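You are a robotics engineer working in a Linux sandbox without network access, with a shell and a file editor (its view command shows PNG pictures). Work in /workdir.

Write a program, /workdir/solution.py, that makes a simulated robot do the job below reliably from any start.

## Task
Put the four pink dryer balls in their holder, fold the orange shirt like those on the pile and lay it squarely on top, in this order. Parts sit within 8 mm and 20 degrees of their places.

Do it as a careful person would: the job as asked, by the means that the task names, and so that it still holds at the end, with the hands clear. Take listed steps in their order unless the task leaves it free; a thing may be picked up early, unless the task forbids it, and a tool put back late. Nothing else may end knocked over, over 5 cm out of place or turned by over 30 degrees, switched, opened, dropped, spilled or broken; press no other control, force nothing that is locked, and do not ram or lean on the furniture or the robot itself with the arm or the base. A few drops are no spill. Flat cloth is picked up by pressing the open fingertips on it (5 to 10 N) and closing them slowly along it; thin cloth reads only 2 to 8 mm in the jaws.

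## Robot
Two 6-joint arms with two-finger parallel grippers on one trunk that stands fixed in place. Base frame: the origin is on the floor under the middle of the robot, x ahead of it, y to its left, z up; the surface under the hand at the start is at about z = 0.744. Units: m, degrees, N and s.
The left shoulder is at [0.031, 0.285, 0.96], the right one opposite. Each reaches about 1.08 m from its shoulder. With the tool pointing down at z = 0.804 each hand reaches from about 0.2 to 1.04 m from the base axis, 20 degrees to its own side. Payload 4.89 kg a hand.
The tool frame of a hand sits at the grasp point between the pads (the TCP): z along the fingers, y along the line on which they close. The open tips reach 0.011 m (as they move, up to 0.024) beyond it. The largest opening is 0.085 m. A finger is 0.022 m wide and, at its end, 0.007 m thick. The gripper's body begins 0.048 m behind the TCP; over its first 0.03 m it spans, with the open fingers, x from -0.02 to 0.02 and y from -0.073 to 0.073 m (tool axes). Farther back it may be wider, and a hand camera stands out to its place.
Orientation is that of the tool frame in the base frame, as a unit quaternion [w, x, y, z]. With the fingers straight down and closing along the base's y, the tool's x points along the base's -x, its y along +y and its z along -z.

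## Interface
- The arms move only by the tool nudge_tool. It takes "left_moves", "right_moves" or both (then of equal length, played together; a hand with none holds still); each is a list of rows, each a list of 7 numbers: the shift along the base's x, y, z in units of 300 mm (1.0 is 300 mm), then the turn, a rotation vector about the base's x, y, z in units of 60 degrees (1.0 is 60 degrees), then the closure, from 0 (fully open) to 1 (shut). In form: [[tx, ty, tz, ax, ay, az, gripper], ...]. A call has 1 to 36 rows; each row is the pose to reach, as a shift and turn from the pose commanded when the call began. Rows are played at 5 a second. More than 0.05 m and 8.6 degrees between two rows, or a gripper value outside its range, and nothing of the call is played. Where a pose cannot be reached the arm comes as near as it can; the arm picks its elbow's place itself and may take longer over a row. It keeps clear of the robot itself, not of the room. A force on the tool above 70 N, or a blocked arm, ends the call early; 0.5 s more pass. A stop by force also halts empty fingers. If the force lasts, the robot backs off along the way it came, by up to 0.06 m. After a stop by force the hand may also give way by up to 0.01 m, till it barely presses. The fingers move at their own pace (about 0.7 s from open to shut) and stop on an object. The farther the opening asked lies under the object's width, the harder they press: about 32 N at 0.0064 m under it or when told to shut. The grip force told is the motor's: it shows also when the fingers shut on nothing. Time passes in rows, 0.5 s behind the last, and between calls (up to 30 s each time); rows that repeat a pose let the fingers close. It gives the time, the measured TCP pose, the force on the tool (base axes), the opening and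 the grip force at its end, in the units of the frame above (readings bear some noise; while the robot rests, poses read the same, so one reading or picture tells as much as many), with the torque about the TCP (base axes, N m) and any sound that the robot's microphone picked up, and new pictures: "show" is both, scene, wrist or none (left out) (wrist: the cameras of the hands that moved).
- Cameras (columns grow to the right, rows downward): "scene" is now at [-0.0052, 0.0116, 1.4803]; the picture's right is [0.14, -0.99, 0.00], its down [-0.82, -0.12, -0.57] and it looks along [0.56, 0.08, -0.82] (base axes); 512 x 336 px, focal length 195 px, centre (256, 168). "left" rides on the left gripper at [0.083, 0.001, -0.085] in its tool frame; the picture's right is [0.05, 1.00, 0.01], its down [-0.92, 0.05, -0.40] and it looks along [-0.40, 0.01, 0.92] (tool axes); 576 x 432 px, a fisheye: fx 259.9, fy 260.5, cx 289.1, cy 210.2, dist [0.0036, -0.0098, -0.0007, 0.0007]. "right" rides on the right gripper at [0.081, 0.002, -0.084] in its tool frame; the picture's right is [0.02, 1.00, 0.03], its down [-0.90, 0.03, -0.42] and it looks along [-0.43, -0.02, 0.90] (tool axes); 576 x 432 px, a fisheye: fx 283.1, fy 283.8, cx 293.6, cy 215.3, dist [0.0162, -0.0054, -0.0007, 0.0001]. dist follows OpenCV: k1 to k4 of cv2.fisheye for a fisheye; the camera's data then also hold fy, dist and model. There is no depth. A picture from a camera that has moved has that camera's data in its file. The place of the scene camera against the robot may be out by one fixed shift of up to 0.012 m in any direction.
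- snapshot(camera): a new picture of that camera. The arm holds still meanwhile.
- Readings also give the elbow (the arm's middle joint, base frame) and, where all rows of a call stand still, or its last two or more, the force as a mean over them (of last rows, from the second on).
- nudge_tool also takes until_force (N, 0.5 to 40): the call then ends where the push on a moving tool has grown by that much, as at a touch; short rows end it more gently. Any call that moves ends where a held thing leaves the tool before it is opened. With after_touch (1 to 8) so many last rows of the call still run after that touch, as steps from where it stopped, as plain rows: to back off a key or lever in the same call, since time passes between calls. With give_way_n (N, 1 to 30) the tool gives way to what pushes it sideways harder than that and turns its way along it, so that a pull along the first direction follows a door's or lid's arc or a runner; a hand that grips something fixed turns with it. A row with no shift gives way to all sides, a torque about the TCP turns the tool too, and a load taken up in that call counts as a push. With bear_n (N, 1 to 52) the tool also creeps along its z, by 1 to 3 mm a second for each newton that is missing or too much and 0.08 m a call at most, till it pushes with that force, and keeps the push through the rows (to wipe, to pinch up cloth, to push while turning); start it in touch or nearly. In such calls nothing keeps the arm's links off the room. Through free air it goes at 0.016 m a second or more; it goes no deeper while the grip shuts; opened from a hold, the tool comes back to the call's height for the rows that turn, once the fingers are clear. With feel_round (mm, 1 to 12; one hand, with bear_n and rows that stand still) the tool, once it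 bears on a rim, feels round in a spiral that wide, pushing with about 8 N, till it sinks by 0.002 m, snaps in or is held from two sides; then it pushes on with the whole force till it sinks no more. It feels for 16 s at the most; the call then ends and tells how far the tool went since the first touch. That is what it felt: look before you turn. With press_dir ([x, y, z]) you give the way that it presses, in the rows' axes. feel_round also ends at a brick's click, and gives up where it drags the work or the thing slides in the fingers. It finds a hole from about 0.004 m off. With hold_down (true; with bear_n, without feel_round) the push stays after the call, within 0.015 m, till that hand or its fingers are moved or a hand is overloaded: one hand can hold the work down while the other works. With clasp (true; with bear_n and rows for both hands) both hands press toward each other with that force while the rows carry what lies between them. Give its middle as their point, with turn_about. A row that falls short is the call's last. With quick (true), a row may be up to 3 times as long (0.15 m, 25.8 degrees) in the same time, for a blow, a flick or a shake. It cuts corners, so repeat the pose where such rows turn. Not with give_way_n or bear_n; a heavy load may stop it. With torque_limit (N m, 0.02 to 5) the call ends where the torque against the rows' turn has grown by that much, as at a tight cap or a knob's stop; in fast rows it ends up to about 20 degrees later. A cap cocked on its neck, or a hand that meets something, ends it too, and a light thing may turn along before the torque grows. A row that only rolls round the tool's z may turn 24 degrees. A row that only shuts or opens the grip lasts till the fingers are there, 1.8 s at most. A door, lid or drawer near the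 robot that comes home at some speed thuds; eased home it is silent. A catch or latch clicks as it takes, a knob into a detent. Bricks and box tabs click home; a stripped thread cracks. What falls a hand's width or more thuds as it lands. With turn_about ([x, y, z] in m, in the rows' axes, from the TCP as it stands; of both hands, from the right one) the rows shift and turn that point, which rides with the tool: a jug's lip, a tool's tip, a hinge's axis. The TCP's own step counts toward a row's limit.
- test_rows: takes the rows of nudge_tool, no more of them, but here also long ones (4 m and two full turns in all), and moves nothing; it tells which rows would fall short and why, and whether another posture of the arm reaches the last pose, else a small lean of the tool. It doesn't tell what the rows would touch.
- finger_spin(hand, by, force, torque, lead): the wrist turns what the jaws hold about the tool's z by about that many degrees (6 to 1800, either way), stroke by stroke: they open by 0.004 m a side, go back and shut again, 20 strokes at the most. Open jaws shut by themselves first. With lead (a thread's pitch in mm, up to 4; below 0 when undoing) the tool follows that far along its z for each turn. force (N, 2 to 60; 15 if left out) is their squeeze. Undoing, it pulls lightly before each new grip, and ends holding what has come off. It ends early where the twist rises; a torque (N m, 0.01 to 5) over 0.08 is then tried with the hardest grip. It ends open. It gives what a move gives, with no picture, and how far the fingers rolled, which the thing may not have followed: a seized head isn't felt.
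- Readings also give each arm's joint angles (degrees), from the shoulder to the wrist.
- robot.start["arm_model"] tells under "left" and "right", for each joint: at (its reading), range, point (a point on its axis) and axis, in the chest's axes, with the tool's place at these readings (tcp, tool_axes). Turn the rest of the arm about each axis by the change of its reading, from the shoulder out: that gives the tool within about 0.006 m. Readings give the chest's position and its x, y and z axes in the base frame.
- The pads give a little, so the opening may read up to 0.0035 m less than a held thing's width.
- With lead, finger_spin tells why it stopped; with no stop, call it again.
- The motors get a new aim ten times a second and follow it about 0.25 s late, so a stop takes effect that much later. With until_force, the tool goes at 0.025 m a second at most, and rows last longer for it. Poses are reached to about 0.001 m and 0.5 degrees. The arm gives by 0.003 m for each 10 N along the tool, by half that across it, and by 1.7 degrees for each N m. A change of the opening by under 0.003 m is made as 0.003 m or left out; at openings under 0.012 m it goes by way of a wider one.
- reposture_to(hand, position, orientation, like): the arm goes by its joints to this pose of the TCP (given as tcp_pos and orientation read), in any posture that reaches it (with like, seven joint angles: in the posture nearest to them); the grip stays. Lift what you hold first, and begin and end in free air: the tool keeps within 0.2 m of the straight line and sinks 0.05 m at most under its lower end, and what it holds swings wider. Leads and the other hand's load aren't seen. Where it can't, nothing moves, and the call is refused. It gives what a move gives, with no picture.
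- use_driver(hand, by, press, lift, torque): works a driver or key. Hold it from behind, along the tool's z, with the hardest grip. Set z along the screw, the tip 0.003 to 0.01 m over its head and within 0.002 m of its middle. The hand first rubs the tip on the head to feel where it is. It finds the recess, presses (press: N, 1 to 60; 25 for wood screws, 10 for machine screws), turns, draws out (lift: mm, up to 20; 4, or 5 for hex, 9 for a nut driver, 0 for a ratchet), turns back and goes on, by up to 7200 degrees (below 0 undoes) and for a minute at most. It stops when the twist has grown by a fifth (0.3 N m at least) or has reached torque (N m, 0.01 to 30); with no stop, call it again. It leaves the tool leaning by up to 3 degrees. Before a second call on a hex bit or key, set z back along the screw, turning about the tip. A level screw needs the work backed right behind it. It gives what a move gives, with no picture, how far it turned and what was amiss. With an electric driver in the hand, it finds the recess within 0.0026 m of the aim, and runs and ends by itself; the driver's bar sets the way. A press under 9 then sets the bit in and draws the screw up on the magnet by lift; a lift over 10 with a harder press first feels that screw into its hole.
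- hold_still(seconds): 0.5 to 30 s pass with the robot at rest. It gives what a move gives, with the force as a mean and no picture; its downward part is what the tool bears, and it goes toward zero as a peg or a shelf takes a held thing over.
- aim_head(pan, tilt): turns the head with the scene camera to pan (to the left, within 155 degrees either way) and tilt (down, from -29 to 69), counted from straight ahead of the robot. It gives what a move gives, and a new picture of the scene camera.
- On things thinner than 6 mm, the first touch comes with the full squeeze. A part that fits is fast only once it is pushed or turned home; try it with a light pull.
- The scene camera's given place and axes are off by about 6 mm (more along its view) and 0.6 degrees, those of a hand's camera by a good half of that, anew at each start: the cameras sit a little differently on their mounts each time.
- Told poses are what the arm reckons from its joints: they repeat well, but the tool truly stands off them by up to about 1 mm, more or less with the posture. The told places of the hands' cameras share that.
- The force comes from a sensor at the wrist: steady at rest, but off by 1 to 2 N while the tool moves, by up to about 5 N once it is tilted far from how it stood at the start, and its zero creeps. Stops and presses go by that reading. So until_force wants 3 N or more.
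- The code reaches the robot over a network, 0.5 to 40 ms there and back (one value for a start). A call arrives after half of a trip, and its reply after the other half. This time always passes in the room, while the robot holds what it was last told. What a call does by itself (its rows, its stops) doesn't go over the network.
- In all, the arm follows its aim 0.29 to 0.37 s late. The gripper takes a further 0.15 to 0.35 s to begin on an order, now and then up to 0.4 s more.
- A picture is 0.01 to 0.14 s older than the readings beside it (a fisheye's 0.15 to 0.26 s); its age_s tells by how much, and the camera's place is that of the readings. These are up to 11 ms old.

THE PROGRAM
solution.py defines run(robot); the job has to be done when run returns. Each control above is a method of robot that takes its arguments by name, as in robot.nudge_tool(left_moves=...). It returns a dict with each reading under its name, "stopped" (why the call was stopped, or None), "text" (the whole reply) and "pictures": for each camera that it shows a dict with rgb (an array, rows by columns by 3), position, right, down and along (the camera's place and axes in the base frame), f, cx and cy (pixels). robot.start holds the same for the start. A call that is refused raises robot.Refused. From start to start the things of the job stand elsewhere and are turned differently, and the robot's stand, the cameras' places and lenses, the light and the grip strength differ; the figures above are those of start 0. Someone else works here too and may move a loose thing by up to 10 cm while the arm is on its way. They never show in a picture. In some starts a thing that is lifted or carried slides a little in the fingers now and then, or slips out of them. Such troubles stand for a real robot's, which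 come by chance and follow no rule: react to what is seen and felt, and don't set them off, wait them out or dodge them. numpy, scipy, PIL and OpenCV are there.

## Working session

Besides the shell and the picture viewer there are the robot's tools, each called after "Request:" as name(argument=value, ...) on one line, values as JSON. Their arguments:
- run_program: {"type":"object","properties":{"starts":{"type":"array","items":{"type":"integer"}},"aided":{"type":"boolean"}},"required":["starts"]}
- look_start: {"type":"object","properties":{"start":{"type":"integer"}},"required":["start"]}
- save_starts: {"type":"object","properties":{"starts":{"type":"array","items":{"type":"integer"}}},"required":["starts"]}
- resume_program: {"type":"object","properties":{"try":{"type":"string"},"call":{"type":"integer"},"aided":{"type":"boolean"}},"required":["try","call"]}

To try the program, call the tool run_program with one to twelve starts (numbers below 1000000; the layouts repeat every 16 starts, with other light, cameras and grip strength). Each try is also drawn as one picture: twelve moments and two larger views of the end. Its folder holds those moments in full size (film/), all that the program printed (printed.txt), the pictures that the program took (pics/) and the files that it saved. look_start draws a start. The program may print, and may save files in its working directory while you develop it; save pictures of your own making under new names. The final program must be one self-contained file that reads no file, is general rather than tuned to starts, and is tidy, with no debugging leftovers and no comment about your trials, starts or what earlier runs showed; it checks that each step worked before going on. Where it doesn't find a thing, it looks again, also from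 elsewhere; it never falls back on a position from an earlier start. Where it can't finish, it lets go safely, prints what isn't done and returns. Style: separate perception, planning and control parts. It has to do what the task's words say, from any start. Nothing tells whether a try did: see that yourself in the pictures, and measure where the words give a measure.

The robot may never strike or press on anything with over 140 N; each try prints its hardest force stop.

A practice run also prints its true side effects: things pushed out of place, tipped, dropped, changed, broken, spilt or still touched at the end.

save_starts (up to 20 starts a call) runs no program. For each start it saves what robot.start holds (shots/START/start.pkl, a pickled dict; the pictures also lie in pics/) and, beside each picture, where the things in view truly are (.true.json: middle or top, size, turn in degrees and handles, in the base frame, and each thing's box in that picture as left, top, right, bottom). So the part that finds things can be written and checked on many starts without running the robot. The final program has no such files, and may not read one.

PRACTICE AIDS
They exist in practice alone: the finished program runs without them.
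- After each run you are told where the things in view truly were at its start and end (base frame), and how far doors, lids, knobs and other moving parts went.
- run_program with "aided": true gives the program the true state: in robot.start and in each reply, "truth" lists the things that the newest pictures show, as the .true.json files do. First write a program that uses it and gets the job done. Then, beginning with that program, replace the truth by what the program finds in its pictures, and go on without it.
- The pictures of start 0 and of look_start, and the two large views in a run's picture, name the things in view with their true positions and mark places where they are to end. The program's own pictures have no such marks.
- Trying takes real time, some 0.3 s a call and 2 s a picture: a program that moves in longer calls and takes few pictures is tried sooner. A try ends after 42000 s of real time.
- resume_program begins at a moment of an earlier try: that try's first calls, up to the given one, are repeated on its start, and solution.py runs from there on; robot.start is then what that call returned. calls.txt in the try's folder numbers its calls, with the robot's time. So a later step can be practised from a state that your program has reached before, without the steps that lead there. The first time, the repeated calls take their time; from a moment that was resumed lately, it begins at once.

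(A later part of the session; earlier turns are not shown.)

```bash
cd /workdir/dev; cat src/10_percept.py src/12_percept_shirt.py
```

```text
# ======================================================================================
# Perception
# ======================================================================================

# hue from, hue to, least saturation, least value
COLOURS = {
    "pink": (295, 356, 0.33, 0.10),
    "teal": (150, 200, 0.42, 0.05),
    "orange": (0, 48, 0.42, 0.07),
    "green": (70, 150, 0.25, 0.08),
}
BALL_RADIUS = 0.025
HOLDER_HEIGHT = 0.026
PILE_HEIGHT = 0.072


class Grid:
    """A square, level raster of the table: columns run along x and rows along y."""

    def __init__(self, centre, half, cell):
        self.cell = cell
        self.count = int(round(2 * half / cell))
        self.origin = np.asarray(centre[:2], float) - half

    def places(self):
        steps = np.arange(self.count)
        return self.to_base(np.stack(np.meshgrid(steps, steps), -1))

    def to_base(self, cells):
        return self.origin + np.asarray(cells, float) * self.cell

    def to_cells(self, places):
        return (np.asarray(places, float) - self.origin) / self.cell

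    def sample(self, image, places):
        cells = np.clip(np.round(self.to_cells(places)).astype(int), 0, self.count - 1)
        return image[cells[..., 1], cells[..., 0]]

    def disc(self, diameter):
        size = int(diameter / self.cell) | 1
        return cv2.getStructuringElement(cv2.MORPH_ELLIPSE, (size, size))


class View:
    """One picture with its camera model."""

    def __init__(self, picture):
        self.rgb = np.ascontiguousarray(picture["rgb"], np.uint8)
        self.pos = np.array(picture["position"], float)
        self.axes = np.array([picture["right"], picture["down"], picture["along"]], float)
        self.focal = np.array([picture["f"], picture.get("fy", picture["f"])], float)
        self.middle = np.array([picture["cx"], picture["cy"]], float)
        self.fisheye = picture.get("model") == "fisheye"
        self.dist = np.array(picture["dist"], float) if self.fisheye else None
        self.hsv = cv2.cvtColor(self._balanced(), cv2.COLOR_RGB2HSV)

    def _balanced(self):
        """The picture with its colour cast removed; pale, bright surfaces count as white."""
        image = cv2.GaussianBlur(self.rgb, (0, 0), 0.7).astype(np.float32) / 255
        pixels = image[::4, ::4].reshape(-1, 3)
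        top = pixels.max(1)
        pale = pixels[(top > 0.5 * np.percentile(top, 95)) & (pixels.min(1) > 0.58 * top)]
        if len(pale) > 200:
            cast = np.median(pale / pale.mean(1, keepdims=True), axis=0)
            image = image / cast.astype(np.float32)
        return image

    def _bend(self, angle):
        k, square = self.dist, angle * angle
        return angle * (1 + square * (k[0] + square * (k[1] + square * (k[2] + square * k[3]))))

    def project(self, points):
        local = (np.asarray(points, float) - self.pos) @ self.axes.T
        if self.fisheye:
            radius = np.hypot(local[..., 0], local[..., 1]) + 1e-12
            scale = self._bend(np.minimum(np.arctan2(radius, local[..., 2]), 1.6)) / radius
        else:
            scale = 1 / np.maximum(local[..., 2], 1e-3)
        return local[..., :2] * scale[..., None] * self.focal + self.middle

    def rays(self, pixels):
        plane = (np.asarray(pixels, float) - self.middle) / self.focal
        radius = np.linalg.norm(plane, axis=-1) + 1e-12
        angle = radius if self.fisheye else np.arctan(radius)
        if self.fisheye:
            for _ in range(6):
                angle = angle + radius - self._bend(angle)
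        across = plane * (np.sin(angle) / radius)[..., None]
        return np.concatenate([across, np.cos(angle)[..., None]], -1) @ self.axes

    def colour(self, name):
        low, high, saturation, value = COLOURS[name]
        hue, sat, val = cv2.split(self.hsv)
        found = (hue >= low) & (hue <= high) & (sat >= saturation) & (val >= value)
        if name == "orange":
            found |= (self.rgb[..., 0] > 248) & (hue > 15) & (hue < 66) & (sat > 0.22)
        return found.astype(np.float32)

    def from_above(self, image, grid, z):
        """`image` as it falls on the level plane at height z."""
        places = grid.places()
        pixels = self.project(np.dstack([places, np.full(places.shape[:2], z)]))
        return cv2.remap(image, pixels.astype(np.float32), None, cv2.INTER_LINEAR)


def outlines(mask):
    """Outer outlines of a mask's blobs, the largest first."""
    found, _ = cv2.findContours(mask.astype(np.uint8), cv2.RETR_EXTERNAL, cv2.CHAIN_APPROX_NONE)
    return sorted(found, key=cv2.contourArea, reverse=True)


def find_balls(view, grid, table_z):
    """Middles of the pink balls."""
    mask = view.from_above(view.colour("pink"), grid, table_z + BALL_RADIUS)
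    disc = grid.disc(1.7 * BALL_RADIUS).astype(np.float32)
    filled = cv2.filter2D(mask, -1, disc / disc.sum())
    score = cv2.GaussianBlur(filled, (0, 0), 0.005 / grid.cell)
    places, balls = grid.places(), []
    while score.max() > 0.45 and len(balls) < 8:
        peak = places[np.unravel_index(score.argmax(), score.shape)]
        away = np.linalg.norm(places - peak, axis=-1)
        weight = mask * (away < 1.15 * BALL_RADIUS)
        balls.append((places * weight[..., None]).sum((0, 1)) / weight.sum())
        score[away < 1.6 * BALL_RADIUS] = 0
    return balls


def find_block(view, grid, silhouette, levels, sides):
    """Footprint of an upright, square block: what its silhouette covers on all `levels`."""
    silhouette = cv2.medianBlur(silhouette, 3)
    footprint = np.ones((grid.count, grid.count), np.uint8)
    for z in levels:
        mask = (view.from_above(silhouette, grid, z) > 0.5).astype(np.uint8)
        mask = cv2.morphologyEx(mask, cv2.MORPH_CLOSE, grid.disc(0.012))
        hulls = np.zeros_like(mask)
        for outline in outlines(mask)[:6]:
            cv2.fillConvexPoly(hulls, cv2.convexHull(outline), 1)
        footprint &= hulls
    for outline in outlines(footprint):
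        centre, size, yaw = cv2.minAreaRect(outline)
        full = cv2.contourArea(outline) > 0.8 * size[0] * size[1]
        size = (np.array(size) + 0.5) * grid.cell
        if full and sides[0] < size.min() and size.max() < min(sides[1], 1.25 * size.min()):
            return Box(grid.to_base(centre), size, yaw)
    return None


def find_holder(view, grid, table_z):
    """The teal holder; the deep shade round balls in its cells belongs to it."""
    teal = view.colour("teal")
    _, labels = cv2.connectedComponents(((view.hsv[..., 2] < 0.16) & (teal == 0)).astype(np.uint8))
    fingers = np.isin(labels, np.append(labels[-1], 0))
    shade = cv2.dilate(cv2.medianBlur(teal, 3), np.ones((25, 25))) * ~fingers
    return find_block(view, grid, np.maximum(teal, shade), (table_z + 0.002, table_z + HOLDER_HEIGHT),
                      (0.095, 0.16))


def find_pile(view, grid, table_z):
    """The top shirt of the pile."""
    levels = (table_z + PILE_HEIGHT - 0.016, table_z + PILE_HEIGHT - 0.004)
    return find_block(view, grid, view.colour("green"), levels, (0.14, 0.24))


class Table:
    """The table's top: a corner at its near left, its height and the way it is turned."""

    LENGTH = 1.38
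    DEPTH = 0.72

    def __init__(self, corner, yaw, z):
        self.corner, self.yaw, self.z = corner, yaw, z
        self.inward = heading(yaw)
        self.rightward = -left_of(self.inward)

    def depth_of(self, places):
        return (np.asarray(places)[..., :2] - self.corner) @ self.inward

    def margin(self, places):
        """How far places lie inside the top's edges."""
        deep = self.depth_of(places)
        along = (np.asarray(places)[..., :2] - self.corner) @ self.rightward
        return np.minimum(np.minimum(deep, self.DEPTH - deep), np.minimum(along, self.LENGTH - along))


def find_table(views, table_z, things):
    """The near and left edges: the strongest dark-to-bright lines outside the things on it."""
    grid = Grid(np.mean(things, axis=0), 1.1, 0.004)
    slopes = np.zeros((grid.count, grid.count, 2), np.float32)
    for view in views:
        plain = view.from_above(view.rgb.min(2).astype(np.float32), grid, table_z)
        light = cv2.GaussianBlur(np.log(plain + 25), (0, 0), 1.0)
        slope = np.dstack([cv2.Sobel(light, cv2.CV_32F, 1, 0), cv2.Sobel(light, cv2.CV_32F, 0, 1)])
        slopes += slope / np.maximum(np.linalg.norm(slope, axis=-1, keepdims=True), 1.2)

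    def strongest(anchor, inward, offsets, span):
        places = anchor + offsets[:, None, None] * inward + span[None, :, None] * left_of(inward)
        slope = grid.sample(slopes, places)
        score = np.maximum(slope @ inward - 3 * np.abs(slope @ left_of(inward)), 0).mean(1)
        return score.max(), anchor + offsets[score.argmax()] * inward

    middle, near = np.mean(things, axis=0), []
    for yaw in np.arange(-45, 45.1, 0.5):
        first = ((things - middle) @ heading(yaw)).min()
        near.append((*strongest(middle, heading(yaw), first - np.arange(0.02, 0.4, 0.004),
                                np.arange(-0.5, 0.7, 0.015)), yaw))
    near_score, on_near, yaw = max(near, key=lambda line: line[0])
    rightward = -left_of(heading(yaw))
    first = ((things - middle) @ rightward).min()
    left_score, corner = strongest(on_near, rightward, first - np.arange(0.1, 0.65, 0.004),
                                   np.arange(0.02, 0.6, 0.01))
    return Table(corner, yaw, table_z) if min(near_score, left_score) > 0.15 else None


def find_heap(view, grid, table_z):
    """Middle of the orange shirt, however it lies."""
    bright = view.colour("orange") * (view.hsv[..., 1] > 0.58) * (view.hsv[..., 2] > 0.3)
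    mask = (view.from_above(bright, grid, table_z + 0.03) > 0.5).astype(np.uint8)
    mask = cv2.morphologyEx(mask, cv2.MORPH_CLOSE, grid.disc(0.02))
    mask = cv2.morphologyEx(mask, cv2.MORPH_OPEN, grid.disc(0.06))
    pale = view.from_above((view.hsv[..., 1] < 0.3).astype(np.float32), grid, table_z + 0.03)
    for outline in outlines(mask):
        blob = cv2.drawContours(np.zeros_like(mask), [outline], -1, 1, -1)
        around = cv2.dilate(blob, grid.disc(0.1)) > cv2.dilate(blob, grid.disc(0.04))
        if 0.01 < blob.sum() * grid.cell ** 2 < 0.2 and pale[around].mean() > 0.55:
            return grid.places()[blob > 0].mean(0)
    return None


def holder_in_place(view, holder, table_z):
    """Whether the part of the holder that a close view shows lies where it is expected."""
    grid = Grid(holder.centre, 0.2, 0.002)
    seen = grid.places()[view.from_above(view.colour("teal"), grid, table_z + HOLDER_HEIGHT) > 0.5]
    foot = view.pos[:2] + (seen - view.pos[:2]) * (view.pos[2] - table_z) / (view.pos[2] - table_z - HOLDER_HEIGHT)
    outside = np.minimum(box_distance(holder, seen), box_distance(holder, foot))
    return len(seen) > 300 and np.mean(outside > 0.008) < 0.04


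# The shirt's own axes: u runs across it from its middle, v from the armpits toward the hem.
ARMPIT = np.array([0.157, 0.0])
WAIST = np.array([0.135, 0.105])
HEM_CORNER = np.array([0.123, 0.195])


class Silhouette:
    """The shirt as it lies on the table, seen from above."""

    def __init__(self, view, table, centre, z):
        self.grid = grid = Grid(centre, 0.55, 0.002)
        orange = view.from_above(view.colour("orange"), grid, z) > 0.5
        mask = (orange & (table.margin(grid.places()) > 0.003)).astype(np.uint8)
        found = outlines(cv2.morphologyEx(mask, cv2.MORPH_OPEN, grid.disc(0.01)))
        self.mask = cv2.drawContours(np.zeros_like(mask), found[:1], -1, 1, -1)
        self.area = self.mask.sum() * grid.cell ** 2
        self.places = grid.places()[self.mask > 0]
        self.outline = grid.to_base(found[0][:, 0]) if found else np.zeros((0, 2))
        inside = cv2.distanceTransform(self.mask, cv2.DIST_L2, 5)
        outside = cv2.distanceTransform(1 - self.mask, cv2.DIST_L2, 5)
        self.depths = (inside - outside - (self.mask - 0.5)) * grid.cell

    def depth(self, places):
        """How far places lie inside the outline."""
        cells = self.grid.to_cells(np.atleast_2d(places))
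        return map_coordinates(self.depths, [cells[..., 1], cells[..., 0]], order=1, mode="nearest")

    def outermost(self, way, inset, near=None, radius=np.inf):
        """The place farthest along `way` of those that lie `inset` inside the outline."""
        places = self.places[self.depth(self.places) >= inset]
        merit = places @ unit(way)
        if near is not None:
            merit -= 10 * np.maximum(np.linalg.norm(places - near, axis=1) - radius, 0)
        return places[merit > merit.max() - 0.002].mean(0)

    def fit(self, edges, frame):
        """Adjust `frame` till `edges` lie on the outline; also tells the share of them that does."""
        def misses(state):
            return np.append(self.depth(Frame(state[:2], *state[2:]).to_base(edges)), 0.06 * (state[3] - 1))

        found = least_squares(misses, [*frame.origin, frame.yaw, frame.scale], loss="cauchy",
                              f_scale=0.005, x_scale=[0.01, 0.01, 4.0, 0.05])
        return Frame(found.x[:2], wrap(found.x[2]), found.x[3]), np.mean(np.abs(found.fun) < 0.01)

    def far_end(self, anchor):
        """A place just inside the end that is farthest from `anchor`, and the way inward."""
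        away = np.linalg.norm(self.places - anchor, axis=1)
        end = self.places[away.argmax()]
        near_end = np.linalg.norm(self.places - end, axis=1) < 0.08
        tip = self.places[near_end & (away > away.max() - 0.04)].mean(0)
        inner = self.places[np.linalg.norm(self.places - tip, axis=1) < 0.07].mean(0)
        return tip, yaw_of(inner - tip)


def find_hem(shape, yaw):
    """The shirt's axes, by a hem that lies roughly toward `yaw`; None if there is no such hem."""
    edges = along(mirrored([WAIST, HEM_CORNER]), 0.01)
    guesses = []
    for index in range(0, len(shape.outline) if shape.area > 0.02 else 0, 4):
        facing = yaw_of(left_of(shape.outline[index] - shape.outline[index - 70]))
        if abs(wrap(facing - yaw)) < 50:
            guesses.append(Frame(shape.outline[index - 35] - HEM_CORNER[1] * heading(facing), facing))
    guesses.sort(key=lambda frame: np.minimum(np.abs(shape.depth(frame.to_base(edges))), 0.025).sum())
    fits = [shape.fit(edges, frame) for frame in guesses[:3]]
    fits = [(share, frame) for frame, share in fits if share > 0.75 and 0.85 < frame.scale < 1.12]
    return max(fits, key=lambda fit: fit[0])[1] if fits else None


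def hanging_length(view, hand_pos):
    """How far the shirt hangs below a hand, judged on the upright plane through that hand."""
    across = at(left_of(unit(hand_pos[:2] - view.pos[:2])), 0)
    drops, sides = np.arange(0, 0.9, 0.004), np.arange(-0.16, 0.16, 0.004)
    pixels = view.project(hand_pos - drops[:, None, None] * UP + sides[None, :, None] * across)
    mask = cv2.remap(view.colour("orange"), pixels.astype(np.float32), None, cv2.INTER_LINEAR) > 0.5
    mask = cv2.morphologyEx(mask.astype(np.uint8), cv2.MORPH_OPEN, np.ones((4, 4)))
    found = outlines(mask)
    return drops[found[0][:, 0, 1].max()] if found else 0.0
```

```bash
cd /workdir/dev; cat src/20_plan.py src/22_plan_shirt.py src/30_control.py
```

```text
# ======================================================================================
# Planning
# ======================================================================================

ARM_BASE = {hand: np.array([0.06, 0.42 * SIDE[hand], 0.96]) for hand in HANDS}
UPPER_ARM, FOREARM, WRIST_OFFSET, WRIST_LINK, HAND_LENGTH = 0.425, 0.392, 0.134, 0.1, 0.242

Posture = namedtuple("Posture", "stretch pitch swing roll wrist knuckle")


def posture(hand, pos, rot):
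    """Elbow-up solution of an arm: shoulder-to-wrist distance, wrist angles and wrist places."""
    knuckle = pos - HAND_LENGTH * rot[:, 2]
    offset = knuckle - ARM_BASE[hand]
    radius = max(np.hypot(offset[0], offset[1]), WRIST_OFFSET + 1e-6)
    ahead = at(heading(yaw_of(offset) + SIDE[hand] * np.degrees(np.arcsin(WRIST_OFFSET / radius))), 0)
    across = at(left_of(ahead), 0)
    forward, sideways, upward = rot[:, 2] @ ahead, rot[:, 2] @ across, rot[2, 2]
    link = unit(forward * UP - upward * ahead)
    wrist = knuckle - WRIST_LINK * link
    out, height = (wrist - ARM_BASE[hand]) @ ahead, wrist[2] - ARM_BASE[hand][2]
    stretch = np.hypot(out, height) * np.sign(out)
    bend = (stretch ** 2 + FOREARM ** 2 - UPPER_ARM ** 2) / (2 * abs(stretch) * FOREARM + 1e-9)
    forearm = 90 - yaw_of((out, height)) + np.degrees(np.arccos(np.clip(bend, -1, 1)))
    return Posture(stretch, forearm + yaw_of((-upward, forward)),
                   np.degrees(np.arcsin(np.clip(sideways, -1, 1))),
                   yaw_of((-link @ rot[:, 0], link @ rot[:, 1])), wrist, knuckle)


def reaches(hand, pos, rot, spare=0.015):
    arm = posture(hand, pos, rot)
    return (0.17 < arm.stretch < UPPER_ARM + FOREARM - spare and arm.pitch < 265
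            and abs(arm.swing) < 70 and abs(arm.roll) < 165)


def outward_yaw(hand, place):
    """The way an arm points when its hand is over a place."""
    offset = np.asarray(place[:2]) - ARM_BASE[hand][:2]
    ratio = WRIST_OFFSET / max(np.linalg.norm(offset), 0.2)
    return yaw_of(offset) + SIDE[hand] * np.degrees(np.arcsin(ratio))


def viewpoint(hand, target, height, yaw=None, slant=0.12):
    """A pose that puts the hand's camera as nearly over `target` as the arm allows."""
    yaw = outward_yaw(hand, target) if yaw is None else yaw
    for back in np.arange(slant * height, 0.6, 0.02):
        angle = np.degrees(np.arctan2(back, height))
        for lean in np.arange(max(angle - 20, 0), angle + 1, 5):
            rot = tool_axes(yaw, lean)
            pos = target + at(-back * heading(yaw), height) - rot @ [0.082, 0.0, -0.085]
            if reaches(hand, pos, rot):
                return Pose(pos, rot)
    return Pose(target + height * UP, tool_axes(yaw))


def box_distance(box, places):
    """Distance of places from a box's footprint, negative inside."""
    along = heading(box.yaw)
    local = np.abs((np.asarray(places)[..., :2] - box.centre) @ np.array([along, left_of(along)]).T)
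    beyond = local - box.size / 2
    return np.linalg.norm(np.maximum(beyond, 0), axis=-1) + np.minimum(beyond.max(-1), 0)


def holder_cells(holder):
    reach = (holder.size.mean() - 0.004) / 4 * np.sqrt(2)
    return [holder.centre + reach * heading(holder.yaw + 45 + 90 * k) for k in range(4)]


def best_orientation(hand, pos, cost_of_yaw, most_lean):
    """The cheapest orientation with level jaws that reaches `pos` and the air above it."""
    best, least = None, np.inf
    outward = outward_yaw(hand, pos)
    for yaw in outward + np.arange(-90, 91, 7.5):
        for lean in np.arange(0, most_lean + 1, 5):
            rot = tool_axes(yaw, lean)
            if reaches(hand, pos, rot) and reaches(hand, pos + 0.06 * UP, rot):
                cost = cost_of_yaw(yaw) + lean / 30 + abs(yaw - outward) / 150
                if cost < least:
                    best, least = rot, cost
                break
    return best


def plan_ball_grasp(hand, ball, room):
    """Orientation whose open fingers stay clear; `room` tells the free distance at places."""
    def crowding(yaw):
        spots = ball[:2] + np.outer([-0.065, -0.045, 0.045, 0.065], left_of(heading(yaw)))
        return max(0.0, 0.035 - room(spots).min()) / 0.01
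    return best_orientation(hand, ball, crowding, 30)


def plan_ball_release(hand, cell, holder):
    """Orientation that puts the fingers in a cell's corners, between its neighbours."""
    return best_orientation(hand, cell, lambda yaw: (wrap(yaw - holder.yaw - 45, 90) / 35) ** 2, 55)


def leaned(hand, tips, rot, gap=0.0):
    """A pose with the fingertips at `tips`, swung outward from `rot` no more than reaching needs."""
    axis = at(-left_of(heading(outward_yaw(hand, tips))), 0)
    options = []
    for angle in range(0, 101, 5):
        options.append(tips_pose(tips, turn(axis, angle) @ rot, gap))
        if reaches(hand, *options[-1][:2], 0.02):
            return options[-1]
    return min(options, key=lambda pose: abs(posture(hand, *pose[:2]).stretch))


def tips_pose(tips, rot, gap):
    """The pose that has the lowest edge of the fingertips at the height of `tips`."""
    return Pose(tips + FINGER_WIDTH / 2 * abs(rot[2, 0]) * UP - tip_reach(gap) * rot[:, 2], rot, gap)


def level_jaws(hand, tips, yaw, gap):
    """A pose whose jaws close level, as nearly across `yaw` as reaching allows."""
    outward = outward_yaw(hand, tips)
    for share in (0.0, 0.25, 0.5, 0.75, 1.0):
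        for lean in range(0, 41, 5):
            pose = tips_pose(tips, tool_axes(yaw + share * wrap(outward - yaw), lean), gap)
            if reaches(hand, *pose[:2]):
                return pose
    return pose


def nearest_yaw(hand, place, yaw):
    """Of the two yaws that close the jaws along the same line, the easier one for the wrist."""
    outward = outward_yaw(hand, place)
    return outward + wrap(yaw - outward, 180)


def nearer_hand(*places):
    return min(HANDS, key=lambda hand: max(distance(ARM_BASE[hand][:2], place[:2]) for place in places))


def reach_cost(hand, places, height=0.0):
    """Zero where a hand works at ease at a height over the table; steep where it cannot."""
    radius = np.linalg.norm(places - ARM_BASE[hand][:2], axis=-1)
    limit = np.interp(height, (0.0, 0.4, 0.6, 0.82), (1.04, 1.03, 0.98, 0.85))
    return (np.maximum(radius - limit + 0.17, 0) + 20 * np.maximum(radius - limit, 0)
            + 5 * np.maximum(0.38 - radius, 0))


def crowding_cost(clearance, wanted):
    """Grows as cloth comes nearer than `wanted` to other things or to the table's edges."""
    return np.maximum(wanted - clearance, 0) + 60 * np.maximum(0.015 - clearance, 0)


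def table_places(table, step=0.02):
    deep, along = np.meshgrid(np.arange(0.02, table.DEPTH, step), np.arange(0.05, 1.1, step))
    return table.corner + deep.reshape(-1, 1) * table.inward + along.reshape(-1, 1) * table.rightward


def covering(outline):
    """Places along an outline and inside it, dense enough to miss no obstacle."""
    rim = along([*outline, outline[0]], 0.07)
    return np.vstack([rim, (rim[::4] + rim.mean(0)) / 2])


Trail = namedtuple("Trail", "cost holder start end")


def plan_trail(table, room, holder, length=0.42):
    """A stroke that trails the hanging shirt's tip out on the table, toward the free hand."""
    options = []
    starts = table_places(table)
    for swing in (0, -20, 20):
        way = SIDE[holder] * heading(table.yaw + 90 + swing)
        track = starts[:, None] + np.linspace(0, length, 7)[:, None] * way
        cost = (crowding_cost(np.minimum(room(track), table.margin(track)).min(1) - 0.11, 0.08)
                + reach_cost(holder, starts, 0.82) + reach_cost(holder, track[:, -1], 0.5)
                + 2 * reach_cost(OTHER[holder], track[:, 2]) + 0.05 * np.abs(track[:, 1, 1]) + abs(swing) / 2000)
        options.append(Trail(cost.min(), holder, *track[cost.argmin(), [0, -1]]))
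    return min(options, key=lambda option: option.cost)


def plan_frame(table, room, lying, swept, grips):
    """The best axes for the shirt on the table, with its hem away from the robot.

    In those axes the outline `lying` has to be on the table and `swept` clear of other things;
    `grips` are the left hand's (u, v, height), which the right hand mirrors.
    """
    origins, options = table_places(table), []
    for swing in range(-40, 41, 8):
        frame = Frame(origins[:, None], table.yaw + swing)
        cost = (crowding_cost(room(frame.to_base(covering(swept))).min(1), 0.05)
                + crowding_cost(table.margin(frame.to_base(lying)).min(1), 0.04)
                + 0.05 * np.abs(origins[:, 1]) + abs(frame.yaw) / 1500)
        for hand in HANDS:
            for u, v, height in grips:
                cost += reach_cost(hand, frame.to_base([SIDE[hand] * u, v])[:, 0], height)
        options.append((cost.min(), Frame(origins[cost.argmin()], frame.yaw)))
    print('COST', min(o[0] for o in options))
    return min(options, key=lambda option: option[0])[1]


# ======================================================================================
# Control
# ======================================================================================

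ROW_TIME = 0.2
ROW_SHIFT, ROW_TURN = 0.049, 8.4
BRISK, STEADY, SLOW = 0.42, 0.23, 0.1

# A leg takes hands to poses: at a top speed, in at least so many rows, eased or evenly.
Leg = namedtuple("Leg", "poses speed rows eased", defaults=(STEADY, 1, False))


def pause(rows=1):
    return Leg({}, rows=rows)


class Rig:
    """Both arms: moves given as poses in the base frame, readings and pictures."""

    def __init__(self, robot):
        self.robot = robot
        self.reading = robot.start
        self.aim = {hand: self.measured(hand) for hand in HANDS}

    def measured(self, hand):
        w, x, y, z = self.reading[hand + "_orientation"]
        return Pose(np.array(self.reading[hand + "_tcp_pos"], float),
                    Rotation.from_quat([x, y, z, w]).as_matrix(), min(self.gap(hand), FULL_GAP))

    def gap(self, hand):
        return float(self.reading[hand + "_finger_gap"])

    def force(self, hand):
        return np.array(self.reading[hand + "_wrist_force"], float)

    def look(self, camera):
        return View(self.robot.snapshot(camera=camera)["pictures"][camera])

    def face(self, point):
        """Turn the head to a point and return what it sees."""
        offset = point - [0.0, 0.0, 1.49]
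        tilt = np.clip(-yaw_of((np.hypot(offset[0], offset[1]), offset[2])), -28, 68)
        self.reading = self.robot.aim_head(pan=yaw_of(offset), tilt=float(tilt))
        return View(self.reading["pictures"]["scene"])

    def move(self, *legs, **options):
        """Play legs in turn. Returns whether they ran without a stop."""
        hands = [hand for hand in HANDS if any(hand in leg.poses for leg in legs)] or ["left"]
        tracks = {hand: [self.aim[hand]] for hand in hands}
        for leg in legs:
            paths = {hand: self._path(hand, tracks[hand][-1], leg.poses.get(hand, Pose()))
                     for hand in hands}
            length = max(length for _, length in paths.values()) * (np.pi / 2 if leg.eased else 1)
            count = max(leg.rows, int(np.ceil(length / (leg.speed * ROW_TIME))))
            shares = np.arange(1, count + 1) / count
            if leg.eased:
                shares = (1 - np.cos(np.pi * shares)) / 2
            for hand in hands:
                tracks[hand] += [paths[hand][0](share) for share in shares]
        return all(self._play({hand: tracks[hand][first:first + 36] for hand in hands}, options)
                   for first in range(1, len(tracks[hands[0]]), 36))

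    @staticmethod
    def _path(hand, start, goal):
        """A straight path as a function of its share, and its length with turns counted in."""
        goal = Pose(*(old if new is None else new for old, new in zip(start, goal)))
        axis = np.cross(start.rot[:, 2], goal.rot[:, 2])
        swing = yaw_of((start.rot[:, 2] @ goal.rot[:, 2], np.linalg.norm(axis)))
        twist = yaw_of((turn(axis, swing) @ start.rot).T @ goal.rot[:, 0])

        def pose(share):
            return Pose(start.pos + share * (goal.pos - start.pos),
                        turn(axis, swing * share) @ start.rot @ turn(UP, twist * share),
                        start.gap + share * (goal.gap - start.gap))

        if abs(twist) > 20:
            rolls = [posture(hand, *pose(share)[:2]).roll for share in np.linspace(0, 1, 9)]
            if np.abs(np.diff(rolls)).max() > 200:
                twist -= 360 * np.sign(twist)
        return pose, max(distance(start.pos, goal.pos), np.hypot(swing, twist) * ROW_SHIFT / ROW_TURN)

    def _play(self, tracks, options):
        options = dict(options)
        for hand, track in tracks.items():
            start = self.aim[hand]
            options[hand + "_moves"] = [
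                [*((pose.pos - start.pos) / 0.3).tolist(),
                 *(turn_between(start.rot, pose.rot) / 60).tolist(),
                 float(np.clip(1 - pose.gap / FULL_GAP, 0, 1))] for pose in track]
            if any(distance(a.pos, b.pos) > ROW_SHIFT or np.linalg.norm(turn_between(a.rot, b.rot)) > ROW_TURN
                   for a, b in zip([start] + track, track)):
                options["quick"] = True
        self.reading = self.robot.nudge_tool(**options)
        stopped = self.reading["stopped"]
        for hand, track in tracks.items():
            here = self.measured(hand)
            astray = (distance(here.pos, track[-1].pos) > 0.015
                      or np.linalg.norm(turn_between(here.rot, track[-1].rot)) > 4)
            lost = stopped or astray or "bear_n" in options
            self.aim[hand] = Pose(here.pos, here.rot, track[-1].gap) if lost else track[-1]
        return not stopped

    def travel(self, poses, clear_z, *then):
        """Take hands to poses, crossing the table no lower than `clear_z`."""
        rise, cross = {}, {}
        for hand, pose in poses.items():
            here = self.aim[hand].pos
            if distance(here[:2], pose.pos[:2]) > 0.03:
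                if here[2] < clear_z - 0.005:
                    rise[hand] = Pose(at(here, clear_z))
                if pose.pos[2] < clear_z - 0.005:
                    cross[hand] = pose._replace(pos=at(pose.pos, clear_z))
        legs = [Leg(rise, BRISK)] if rise else []
        legs.append(Leg({**poses, **cross}, BRISK))
        legs += [Leg(poses)] if cross else []
        return self.move(*legs, *then)

    def touch_down(self, hand, depth):
        """Lower a hand till it touches. Returns the fingertips' height, or None."""
        if self.move(Leg({hand: Pose(self.aim[hand].pos - depth * UP)}, 0.02), until_force=3.5):
            return None
        return self.measured(hand).pos[2] - tip_reach(self.gap(hand))
```

```bash
cd /workdir/dev; cat src/40_job.py src/45_shirt.py
```

```text
# ======================================================================================
# The job
# ======================================================================================

class Scene:
    """What is known of the table and the things on it, and the looks that keep it fresh."""

    LOOKOUTS = ((0.55, 0.33), (0.68, 0.22), (0.4, 0.55), (0.38, 0.25))

    def __init__(self, rig):
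        self.rig = rig
        self.z = NOMINAL_TABLE_Z
        self.table = self.holder = self.pile = self.heap = None
        self.balls = []
        self.bearing = 0.0

    @property
    def clear_z(self):
        return self.z + 0.15

    def overview(self, lookout):
        x, y = self.LOOKOUTS[lookout % len(self.LOOKOUTS)]
        swing = turn(UP, np.clip(self.bearing, -25, 25))
        poses = {hand: Pose(swing @ [x, y * SIDE[hand], self.z + 0.38], swing @ tool_axes(0), FULL_GAP)
                 for hand in HANDS}
        self.rig.travel(poses, self.clear_z, pause(2))
        return [self.rig.look(camera) for camera in ("scene",) + HANDS]

    def survey(self):
        """Find everything, measuring the table's height by touch."""
        views = []
        for lookout in range(len(self.LOOKOUTS)):
            views += self.overview(lookout)
            if self._identify(views):
                break
            views.append(self.rig.face(at(0.7 * heading(self.bearing), self.z)))
        else:
            raise Stuck("the table, the holder, the pile or the shirt was not found")
        self._feel_height()
        self._identify(views)

    def _identify(self, views):
        grid = Grid((0.65, 0.0), 1.0, 0.004)

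        def nearest_sighting(finder, place_of):
            seen = [(view, finder(view, grid, self.z)) for view in views]
            seen = [(distance(view.pos[:2], place_of(found)) / (view.pos[2] - self.z), found)
                    for view, found in seen if found is not None]
            return min(seen, key=lambda sighting: sighting[0])[1] if seen else None

        holder = nearest_sighting(find_holder, lambda box: box.centre)
        pile = nearest_sighting(find_pile, lambda box: box.centre)
        heap = nearest_sighting(find_heap, lambda place: place)
        places = [box.centre for box in (holder, pile) if box] + ([] if heap is None else [heap])
        if places:
            self.bearing = yaw_of(np.mean(places, axis=0))
        if len(places) < 3:
            return False
        table = find_table(views, self.z, np.array(places))
        if table is None:
            return False
        self.holder, self.pile, self.heap, self.table = holder, pile, heap, table
        self.list_balls(views)
        return True

    def list_balls(self, views):
        """Merge the balls of several views, trusting the steepest sighting of each."""
        grid = Grid((0.65, 0.0), 1.0, 0.004)
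        seen = [(distance(view.pos[:2], ball) / (view.pos[2] - self.z), ball)
                for view in views for ball in find_balls(view, grid, self.z)]
        self.balls = []
        for slant, ball in sorted(seen, key=lambda sighting: sighting[0]):
            if (slant < 1.6 and self.table.margin(ball) > -0.02
                    and all(distance(ball, known) > 0.042 for known in self.balls)):
                self.balls.append(ball)

    def room(self, places, but=None):
        """Free distance round places, up to the holder, the pile and the balls."""
        free = np.minimum(box_distance(self.holder, places), box_distance(self.pile, places) - 0.01)
        for ball in self.balls:
            if but is None or distance(ball, but) > 0.03:
                free = np.minimum(free, np.linalg.norm(places[..., :2] - ball, axis=-1) - BALL_RADIUS)
        return free

    def free_spot(self, hands, near):
        """An empty place on the table that the hands reach with their fingers down."""
        places = Grid(near, 0.6, 0.03).places().reshape(-1, 2)
        free = np.minimum(self.room(places), self.table.margin(places))
        free = np.minimum(free, np.linalg.norm(places - self.heap, axis=1) - 0.13)
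        merit = np.minimum(free, 0.12) - 0.1 * np.linalg.norm(places - near, axis=1)
        for place in places[np.argsort(-merit)]:
            if all(reaches(hand, at(place, self.z + rise), tool_axes(outward_yaw(hand, place)), 0.03)
                   for hand in hands for rise in (0.0, 0.16)):
                return place
        raise Stuck("no free place on the table is within reach")

    def _feel_height(self):
        spot = self.free_spot(["right"], (self.heap + self.pile.centre) / 2)
        above = Pose(at(spot, self.z + 0.045), tool_axes(outward_yaw("right", spot)), 0.0)
        self.rig.travel({"right": above}, self.clear_z, pause())
        height = self.rig.touch_down("right", 0.055)
        if height is None:
            raise Stuck("the table's top was not felt")
        self.z = self.table.z = height
        self.rig.move(Leg({"right": Pose(at(spot, self.clear_z))}))


class BallStowing:
    """Takes the loose balls to the holder's cells, one by one."""

    GRASP_HEIGHT = 0.036
    SEATED = 0.014

    def __init__(self, rig, scene):
        self.rig, self.scene = rig, scene

    def run(self):
        scene = self.scene
        for attempt in range(16):
            loose = [ball for ball in scene.balls if not self._seated(ball)]
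            if loose and self._stow(min(loose, key=lambda ball: distance(ball, scene.holder.centre))):
                continue
            if not loose and not self._empty_cells(self._holder_hand()):
                return
            views = scene.overview(attempt)
            grid = Grid(scene.holder.centre, 0.3, 0.003)
            sightings = (find_holder(view, grid, scene.z) for view in reversed(views))
            scene.holder = next((box for box in sightings if box), scene.holder)
            scene.list_balls(views)
            self._empty_cells(self._holder_hand())
        raise Stuck("not all four balls are in the holder")

    def _seated(self, ball):
        return min(distance(ball, cell) for cell in holder_cells(self.scene.holder)) < self.SEATED

    def _holder_hand(self):
        return min(HANDS, key=lambda hand: distance(ARM_BASE[hand][:2], self.scene.holder.centre))

    def _go(self, hand, pose):
        """Bring a hand to rest at a pose while the other one waits on its own side."""
        idle = OTHER[hand]
        aside = Pose(np.array([0.45, 0.5 * SIDE[idle], self.scene.z + 0.36]), tool_axes(0))
        self.rig.travel({hand: pose, idle: aside}, self.scene.clear_z, pause(2))

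    def _holds_ball(self, hand):
        return self.rig.aim[hand].gap < 0.03 < self.rig.gap(hand)

    def _refresh_balls(self, hand, view, centre, radius):
        """Replace what is known of the balls round a place by what a close view shows."""
        scene = self.scene
        seen = find_balls(view, Grid(centre, radius + 0.04, 0.0015), scene.z)
        if self._holds_ball(hand):
            toward_held = unit(self.rig.aim[hand].pos - view.pos)
            seen = [ball for ball in seen
                    if unit(at(ball, scene.z + BALL_RADIUS) - view.pos) @ toward_held < 0.955]
        seen = [ball for ball in seen if distance(ball, centre) < radius]
        scene.balls = seen + [ball for ball in scene.balls if distance(ball, centre) >= radius
                              and all(distance(ball, new) > 0.04 for new in seen)]
        return seen

    def _empty_cells(self, hand):
        """Look at the holder from above and return its empty cells."""
        scene = self.scene
        for height in (0.26, 0.26, 0.38, 0.26, 0.45, 0.26):
            self._go(hand, viewpoint(hand, at(scene.holder.centre, scene.z), height))
            view = self.rig.look(hand)
            holder = find_holder(view, Grid(scene.holder.centre, 0.25, 0.001), scene.z)
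            if holder is None:
                continue
            shift = distance(holder.centre, scene.holder.centre)
            scene.holder = holder
            if shift < 0.025 and height < 0.3:
                balls = self._refresh_balls(hand, view, holder.centre, 0.085)
                return [cell for cell in holder_cells(holder)
                        if all(distance(cell, ball) > self.SEATED for ball in balls)]
        raise Stuck("the ball holder is no longer to be seen")

    def _stow(self, ball):
        """Take one ball to the holder, or nearer to the hand that reaches the holder."""
        scene = self.scene
        hand = self._holder_hand()
        if self._grasp_pose(hand, ball) is not None:
            return self._pick(hand, ball) and self._put_in_holder(hand)
        hand = OTHER[hand]
        if not self._pick(hand, ball):
            return False
        spot = scene.free_spot(HANDS, ball)
        low = Pose(at(spot, scene.z + self.GRASP_HEIGHT + 0.012), tool_axes(outward_yaw(hand, spot)))
        self._go(hand, low)
        self.rig.touch_down(hand, 0.025)
        self._let_go(hand)
        scene.balls.append(spot)
        return True

    def _grasp_pose(self, hand, ball):
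        scene = self.scene
        lifted = 0.012 if box_distance(scene.holder, ball) < 0 else 0.0
        middle = at(ball, scene.z + BALL_RADIUS + lifted)
        rot = plan_ball_grasp(hand, middle, lambda spots: scene.room(spots, but=ball))
        if rot is None:
            return None
        return Pose(middle - (self.GRASP_HEIGHT - BALL_RADIUS) * rot[:, 2], rot, 0.078)

    def _pick(self, hand, ball):
        rig, scene = self.rig, self.scene
        back = 0.13
        for _ in range(7):
            grasp = self._grasp_pose(hand, ball)
            if grasp is None:
                return False
            self._go(hand, grasp._replace(pos=grasp.pos - back * grasp.rot[:, 2]))
            seen = self._refresh_balls(hand, rig.look(hand), ball, 0.13 if back > 0.1 else 0.035)
            seen = [found for found in seen if not self._seated(found)]
            if not seen:
                if back > 0.1:
                    return False
                back = 0.16
                continue
            found = min(seen, key=lambda place: distance(place, ball))
            shift, ball = found - ball, found
            if back < 0.1 and np.linalg.norm(shift) < 0.01:
                break
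            back = 0.055 if np.linalg.norm(shift) < 0.03 else 0.13
        else:
            return False
        goal = grasp.pos + at(shift, 0)
        arrived = rig.move(Leg({hand: Pose(goal - 0.04 * grasp.rot[:, 2])}, SLOW), Leg({hand: Pose(goal)}, SLOW))
        if arrived:
            rig.move(Leg({hand: Pose(gap=0.056)}), Leg({hand: Pose(gap=0.02)}))
        rig.move(Leg({hand: Pose(goal + 0.02 * UP)}, SLOW), Leg({hand: Pose(goal + 0.02 * UP - 0.11 * grasp.rot[:, 2])}))
        scene.balls = [known for known in scene.balls if distance(known, ball) > 0.02]
        return self._holds_ball(hand)

    def _put_in_holder(self, hand):
        rig, scene = self.rig, self.scene
        for _ in range(4):
            cells = self._empty_cells(hand)
            if not self._holds_ball(hand):
                return False
            if not cells:
                raise Stuck("the holder has no empty cell for the ball in hand")
            cell = max(cells, key=lambda place: distance(place, ARM_BASE[hand][:2]))
            rot = plan_ball_release(hand, at(cell, scene.z + 0.04), scene.holder)
            if rot is None:
                raise Stuck("the holder is out of reach")
            beyond = tip_reach(rig.gap(hand)) - (self.GRASP_HEIGHT - BALL_RADIUS)
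            tips_below = beyond * abs(rot[2, 2]) + FINGER_WIDTH / 2 * abs(rot[2, 0])
            rim = scene.z + HOLDER_HEIGHT * scene.holder.size.mean() / 0.123
            goal = at(cell, rim + tips_below + 0.002) - (self.GRASP_HEIGHT - BALL_RADIUS) * rot[:, 2]
            self._go(hand, Pose(goal + 0.05 * UP, rot))
            if not self._holds_ball(hand):
                return False
            if holder_in_place(rig.look(hand), scene.holder, scene.z):
                break
        else:
            raise Stuck("the holder does not stay in place")
        rig.move(Leg({hand: Pose(goal + 0.018 * UP)}, SLOW))
        rig.move(Leg({hand: Pose(goal)}, 0.025), until_force=5)
        self._let_go(hand)
        self._empty_cells(hand)
        return True

    def _let_go(self, hand):
        here = self.rig.aim[hand]
        self.rig.move(Leg({hand: Pose(gap=min(self.rig.gap(hand) + 0.01, FULL_GAP))}), pause(2),
                      Leg({hand: Pose(here.pos + 0.02 * UP - 0.03 * here.rot[:, 2])}, SLOW),
                      Leg({hand: Pose(here.pos + 0.05 * UP - 0.07 * here.rot[:, 2])}))


class ClothHandling:
    """Pinching, carrying, releasing and looking at the shirt on the table."""

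    def __init__(self, rig, scene):
        self.rig, self.scene = rig, scene
        self.yaws = {}

    def aside(self, hand):
        return Pose(np.array([0.42, 0.58 * SIDE[hand], self.scene.z + 0.3]), tool_axes(0), FULL_GAP)

    def holds(self, hand):
        return self.rig.aim[hand].gap == 0 and self.rig.gap(hand) > 0.0012

    def check_hold(self, *hands):
        if not all(self.holds(hand) for hand in hands):
            raise Setback("the shirt is not in the fingers")

    def view(self, centre, height=0.46):
        """Look down on a place with the nearer hand, the other one out of the way."""
        scene = self.scene
        hand = nearer_hand(centre)
        over = viewpoint(hand, at(centre, scene.z), height, scene.table.yaw / 2, 0.22)._replace(gap=FULL_GAP)
        self.rig.travel({hand: over, OTHER[hand]: self.aside(OTHER[hand])}, scene.z + 0.12, pause(2))
        return self.rig.look(hand)

    def silhouette(self, centre, height=0.46):
        return Silhouette(self.view(centre, height), self.scene.table, centre, self.scene.z + 0.004)

    def pinch(self, spots, gap=0.04):
        """Press the open fingertips on the cloth at (place, yaw) and shut them along it."""
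        z = self.scene.z
        rots = {hand: level_jaws(hand, at(place, z), nearest_yaw(hand, place, yaw), gap).rot
                for hand, (place, yaw) in spots.items()}

        def poses(height, opening):
            return {hand: tips_pose(at(spots[hand][0], z + height), rots[hand], opening) for hand in spots}

        idle = {hand: self.aside(hand) for hand in HANDS if not self.holds(hand)}
        self.rig.travel({**idle, **poses(0.035, gap)}, z + 0.12, Leg(poses(0.0005, gap), 0.07), pause(1),
                        Leg(poses(0.001, 0.0), rows=3))
        self.yaws.update({hand: yaw_of(rot[:, 1]) - 90 for hand, rot in rots.items()})
        self.check_hold(*spots)

    def held(self, hand, place, height, swing=0.0):
        """The pose that brings what a hand pinches over a place, turned by `swing`."""
        return leaned(hand, at(place, self.scene.z + height), tool_axes(self.yaws[hand] + swing))

    def release(self, hands, gap=0.04, rows=1):
        aim = self.rig.aim
        opened = {hand: Pose(aim[hand].pos + (tip_reach(0) - tip_reach(gap)) * aim[hand].rot[:, 2], gap=gap)
                  for hand in hands}
        self.rig.move(Leg(opened, rows=rows), pause(1),
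                      Leg({hand: Pose(aim[hand].pos - 0.04 * aim[hand].rot[:, 2] + 0.02 * UP) for hand in hands}))


class Unfolding(ClothHandling):
    """Turns the crumpled shirt into one that lies flat."""

    CUFF_TO_CUFF = 0.76

    def grab_heap(self, hand):
        rig, scene = self.rig, self.scene
        self.yaws[hand] = outward_yaw(hand, scene.heap)
        low = level_jaws(hand, at(scene.heap, scene.z + 0.028), self.yaws[hand], 0.05)
        rig.travel({hand: low._replace(pos=low.pos + 0.06 * UP), OTHER[hand]: self.aside(OTHER[hand])},
                   scene.clear_z, Leg({hand: low}, SLOW), Leg({hand: Pose(gap=0.0)}))

    def hang(self, trail, height):
        """Lift the shirt over the start of the trail and return how far it hangs down."""
        rig, holder = self.rig, trail.holder
        self.yaws[holder] = outward_yaw(holder, trail.start)
        rig.move(Leg({holder: self.held(holder, (rig.aim[holder].pos[:2] + trail.start) / 2, 0.38),
                      OTHER[holder]: self.aside(OTHER[holder])}, BRISK),
                 Leg({holder: self.held(holder, trail.start, height - 0.08)}, BRISK),
                 Leg({holder: self.held(holder, trail.start, height)}), pause(2))
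        self.check_hold(holder)
        length = hanging_length(rig.look("scene"), at(trail.start, self.scene.z + height))
        print('LENGTH', length)
        return self.CUFF_TO_CUFF if length > 0.6 else length

    def take_lowest_point(self, trail, length, taker):
        """Trail the hanging shirt's tip out on the table and pinch it with `taker`."""
        rig, scene, holder = self.rig, self.scene, trail.holder
        if taker == holder:
            low = self.held(holder, trail.end, 0.07)
        else:
            low = self.held(holder, 0.85 * trail.end + 0.15 * trail.start, length - 0.24)
        rig.move(Leg({holder: self.held(holder, trail.start, length + 0.02)}, BRISK),
                 Leg({holder: low}, 0.35, eased=True))
        if taker == holder:
            self.release([holder], 0.07)
        spot = 0.8 * trail.start + 0.2 * trail.end
        watch = viewpoint(taker, at(spot if taker == holder else trail.start, scene.z), 0.27, scene.table.yaw)
        rig.move(Leg({taker: watch._replace(gap=FULL_GAP)}, BRISK), pause(1))
        shape = Silhouette(rig.look(taker), scene.table, spot, scene.z + 0.006)
        tip, yaw = shape.far_end(trail.end + 0.6 * unit(trail.end - trail.start))
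        self.pinch({taker: (tip, yaw)}, 0.06)

    def pair(self, frame):
        """A function that gives both hands' poses for what they hold, at (u, v) and its mirror."""
        swing = wrap(frame.yaw + 90 - yaw_of(self.rig.aim["left"].pos - self.rig.aim["right"].pos))
        return lambda u, v, height: {hand: self.held(hand, frame.to_base([SIDE[hand] * u, v]), height, swing)
                                     for hand in HANDS}

    def lay_by_cuffs(self):
        rig, scene = self.rig, self.scene
        frame = plan_frame(scene.table, scene.room, mirrored([(0.25, 0), (0.14, 0.21)]),
                           mirrored([(0.43, -0.03), (0.43, 0.16), (0.2, 0.34)]),
                           [(0.38, 0, 0), (0.38, 0.3, 0.33), (0.11, 0.18, 0)])
        both = self.pair(frame)
        rig.move(Leg({hand: Pose(at(rig.aim[hand].pos, max(rig.aim[hand].pos[2], scene.z + 0.2))) for hand in HANDS}, 0.3),
                 Leg(both(0.31, 0.2, 0.31), 0.3))
        rig.move(Leg(both(0.39, 0.2, 0.31), 0.025), until_force=3)
        self.check_hold(*HANDS)
        half = distance(rig.aim["left"].pos, rig.aim["right"].pos) / 2 - 0.008
        print('SPAN', 2 * half)
        rig.move(Leg(both(half, 0.3, 0.26)), pause(2), Leg(both(half, 0.07, 0.04)),
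                 Leg(both(half, 0, 0.012), 0.15))
        self.release(HANDS)
        return frame
```

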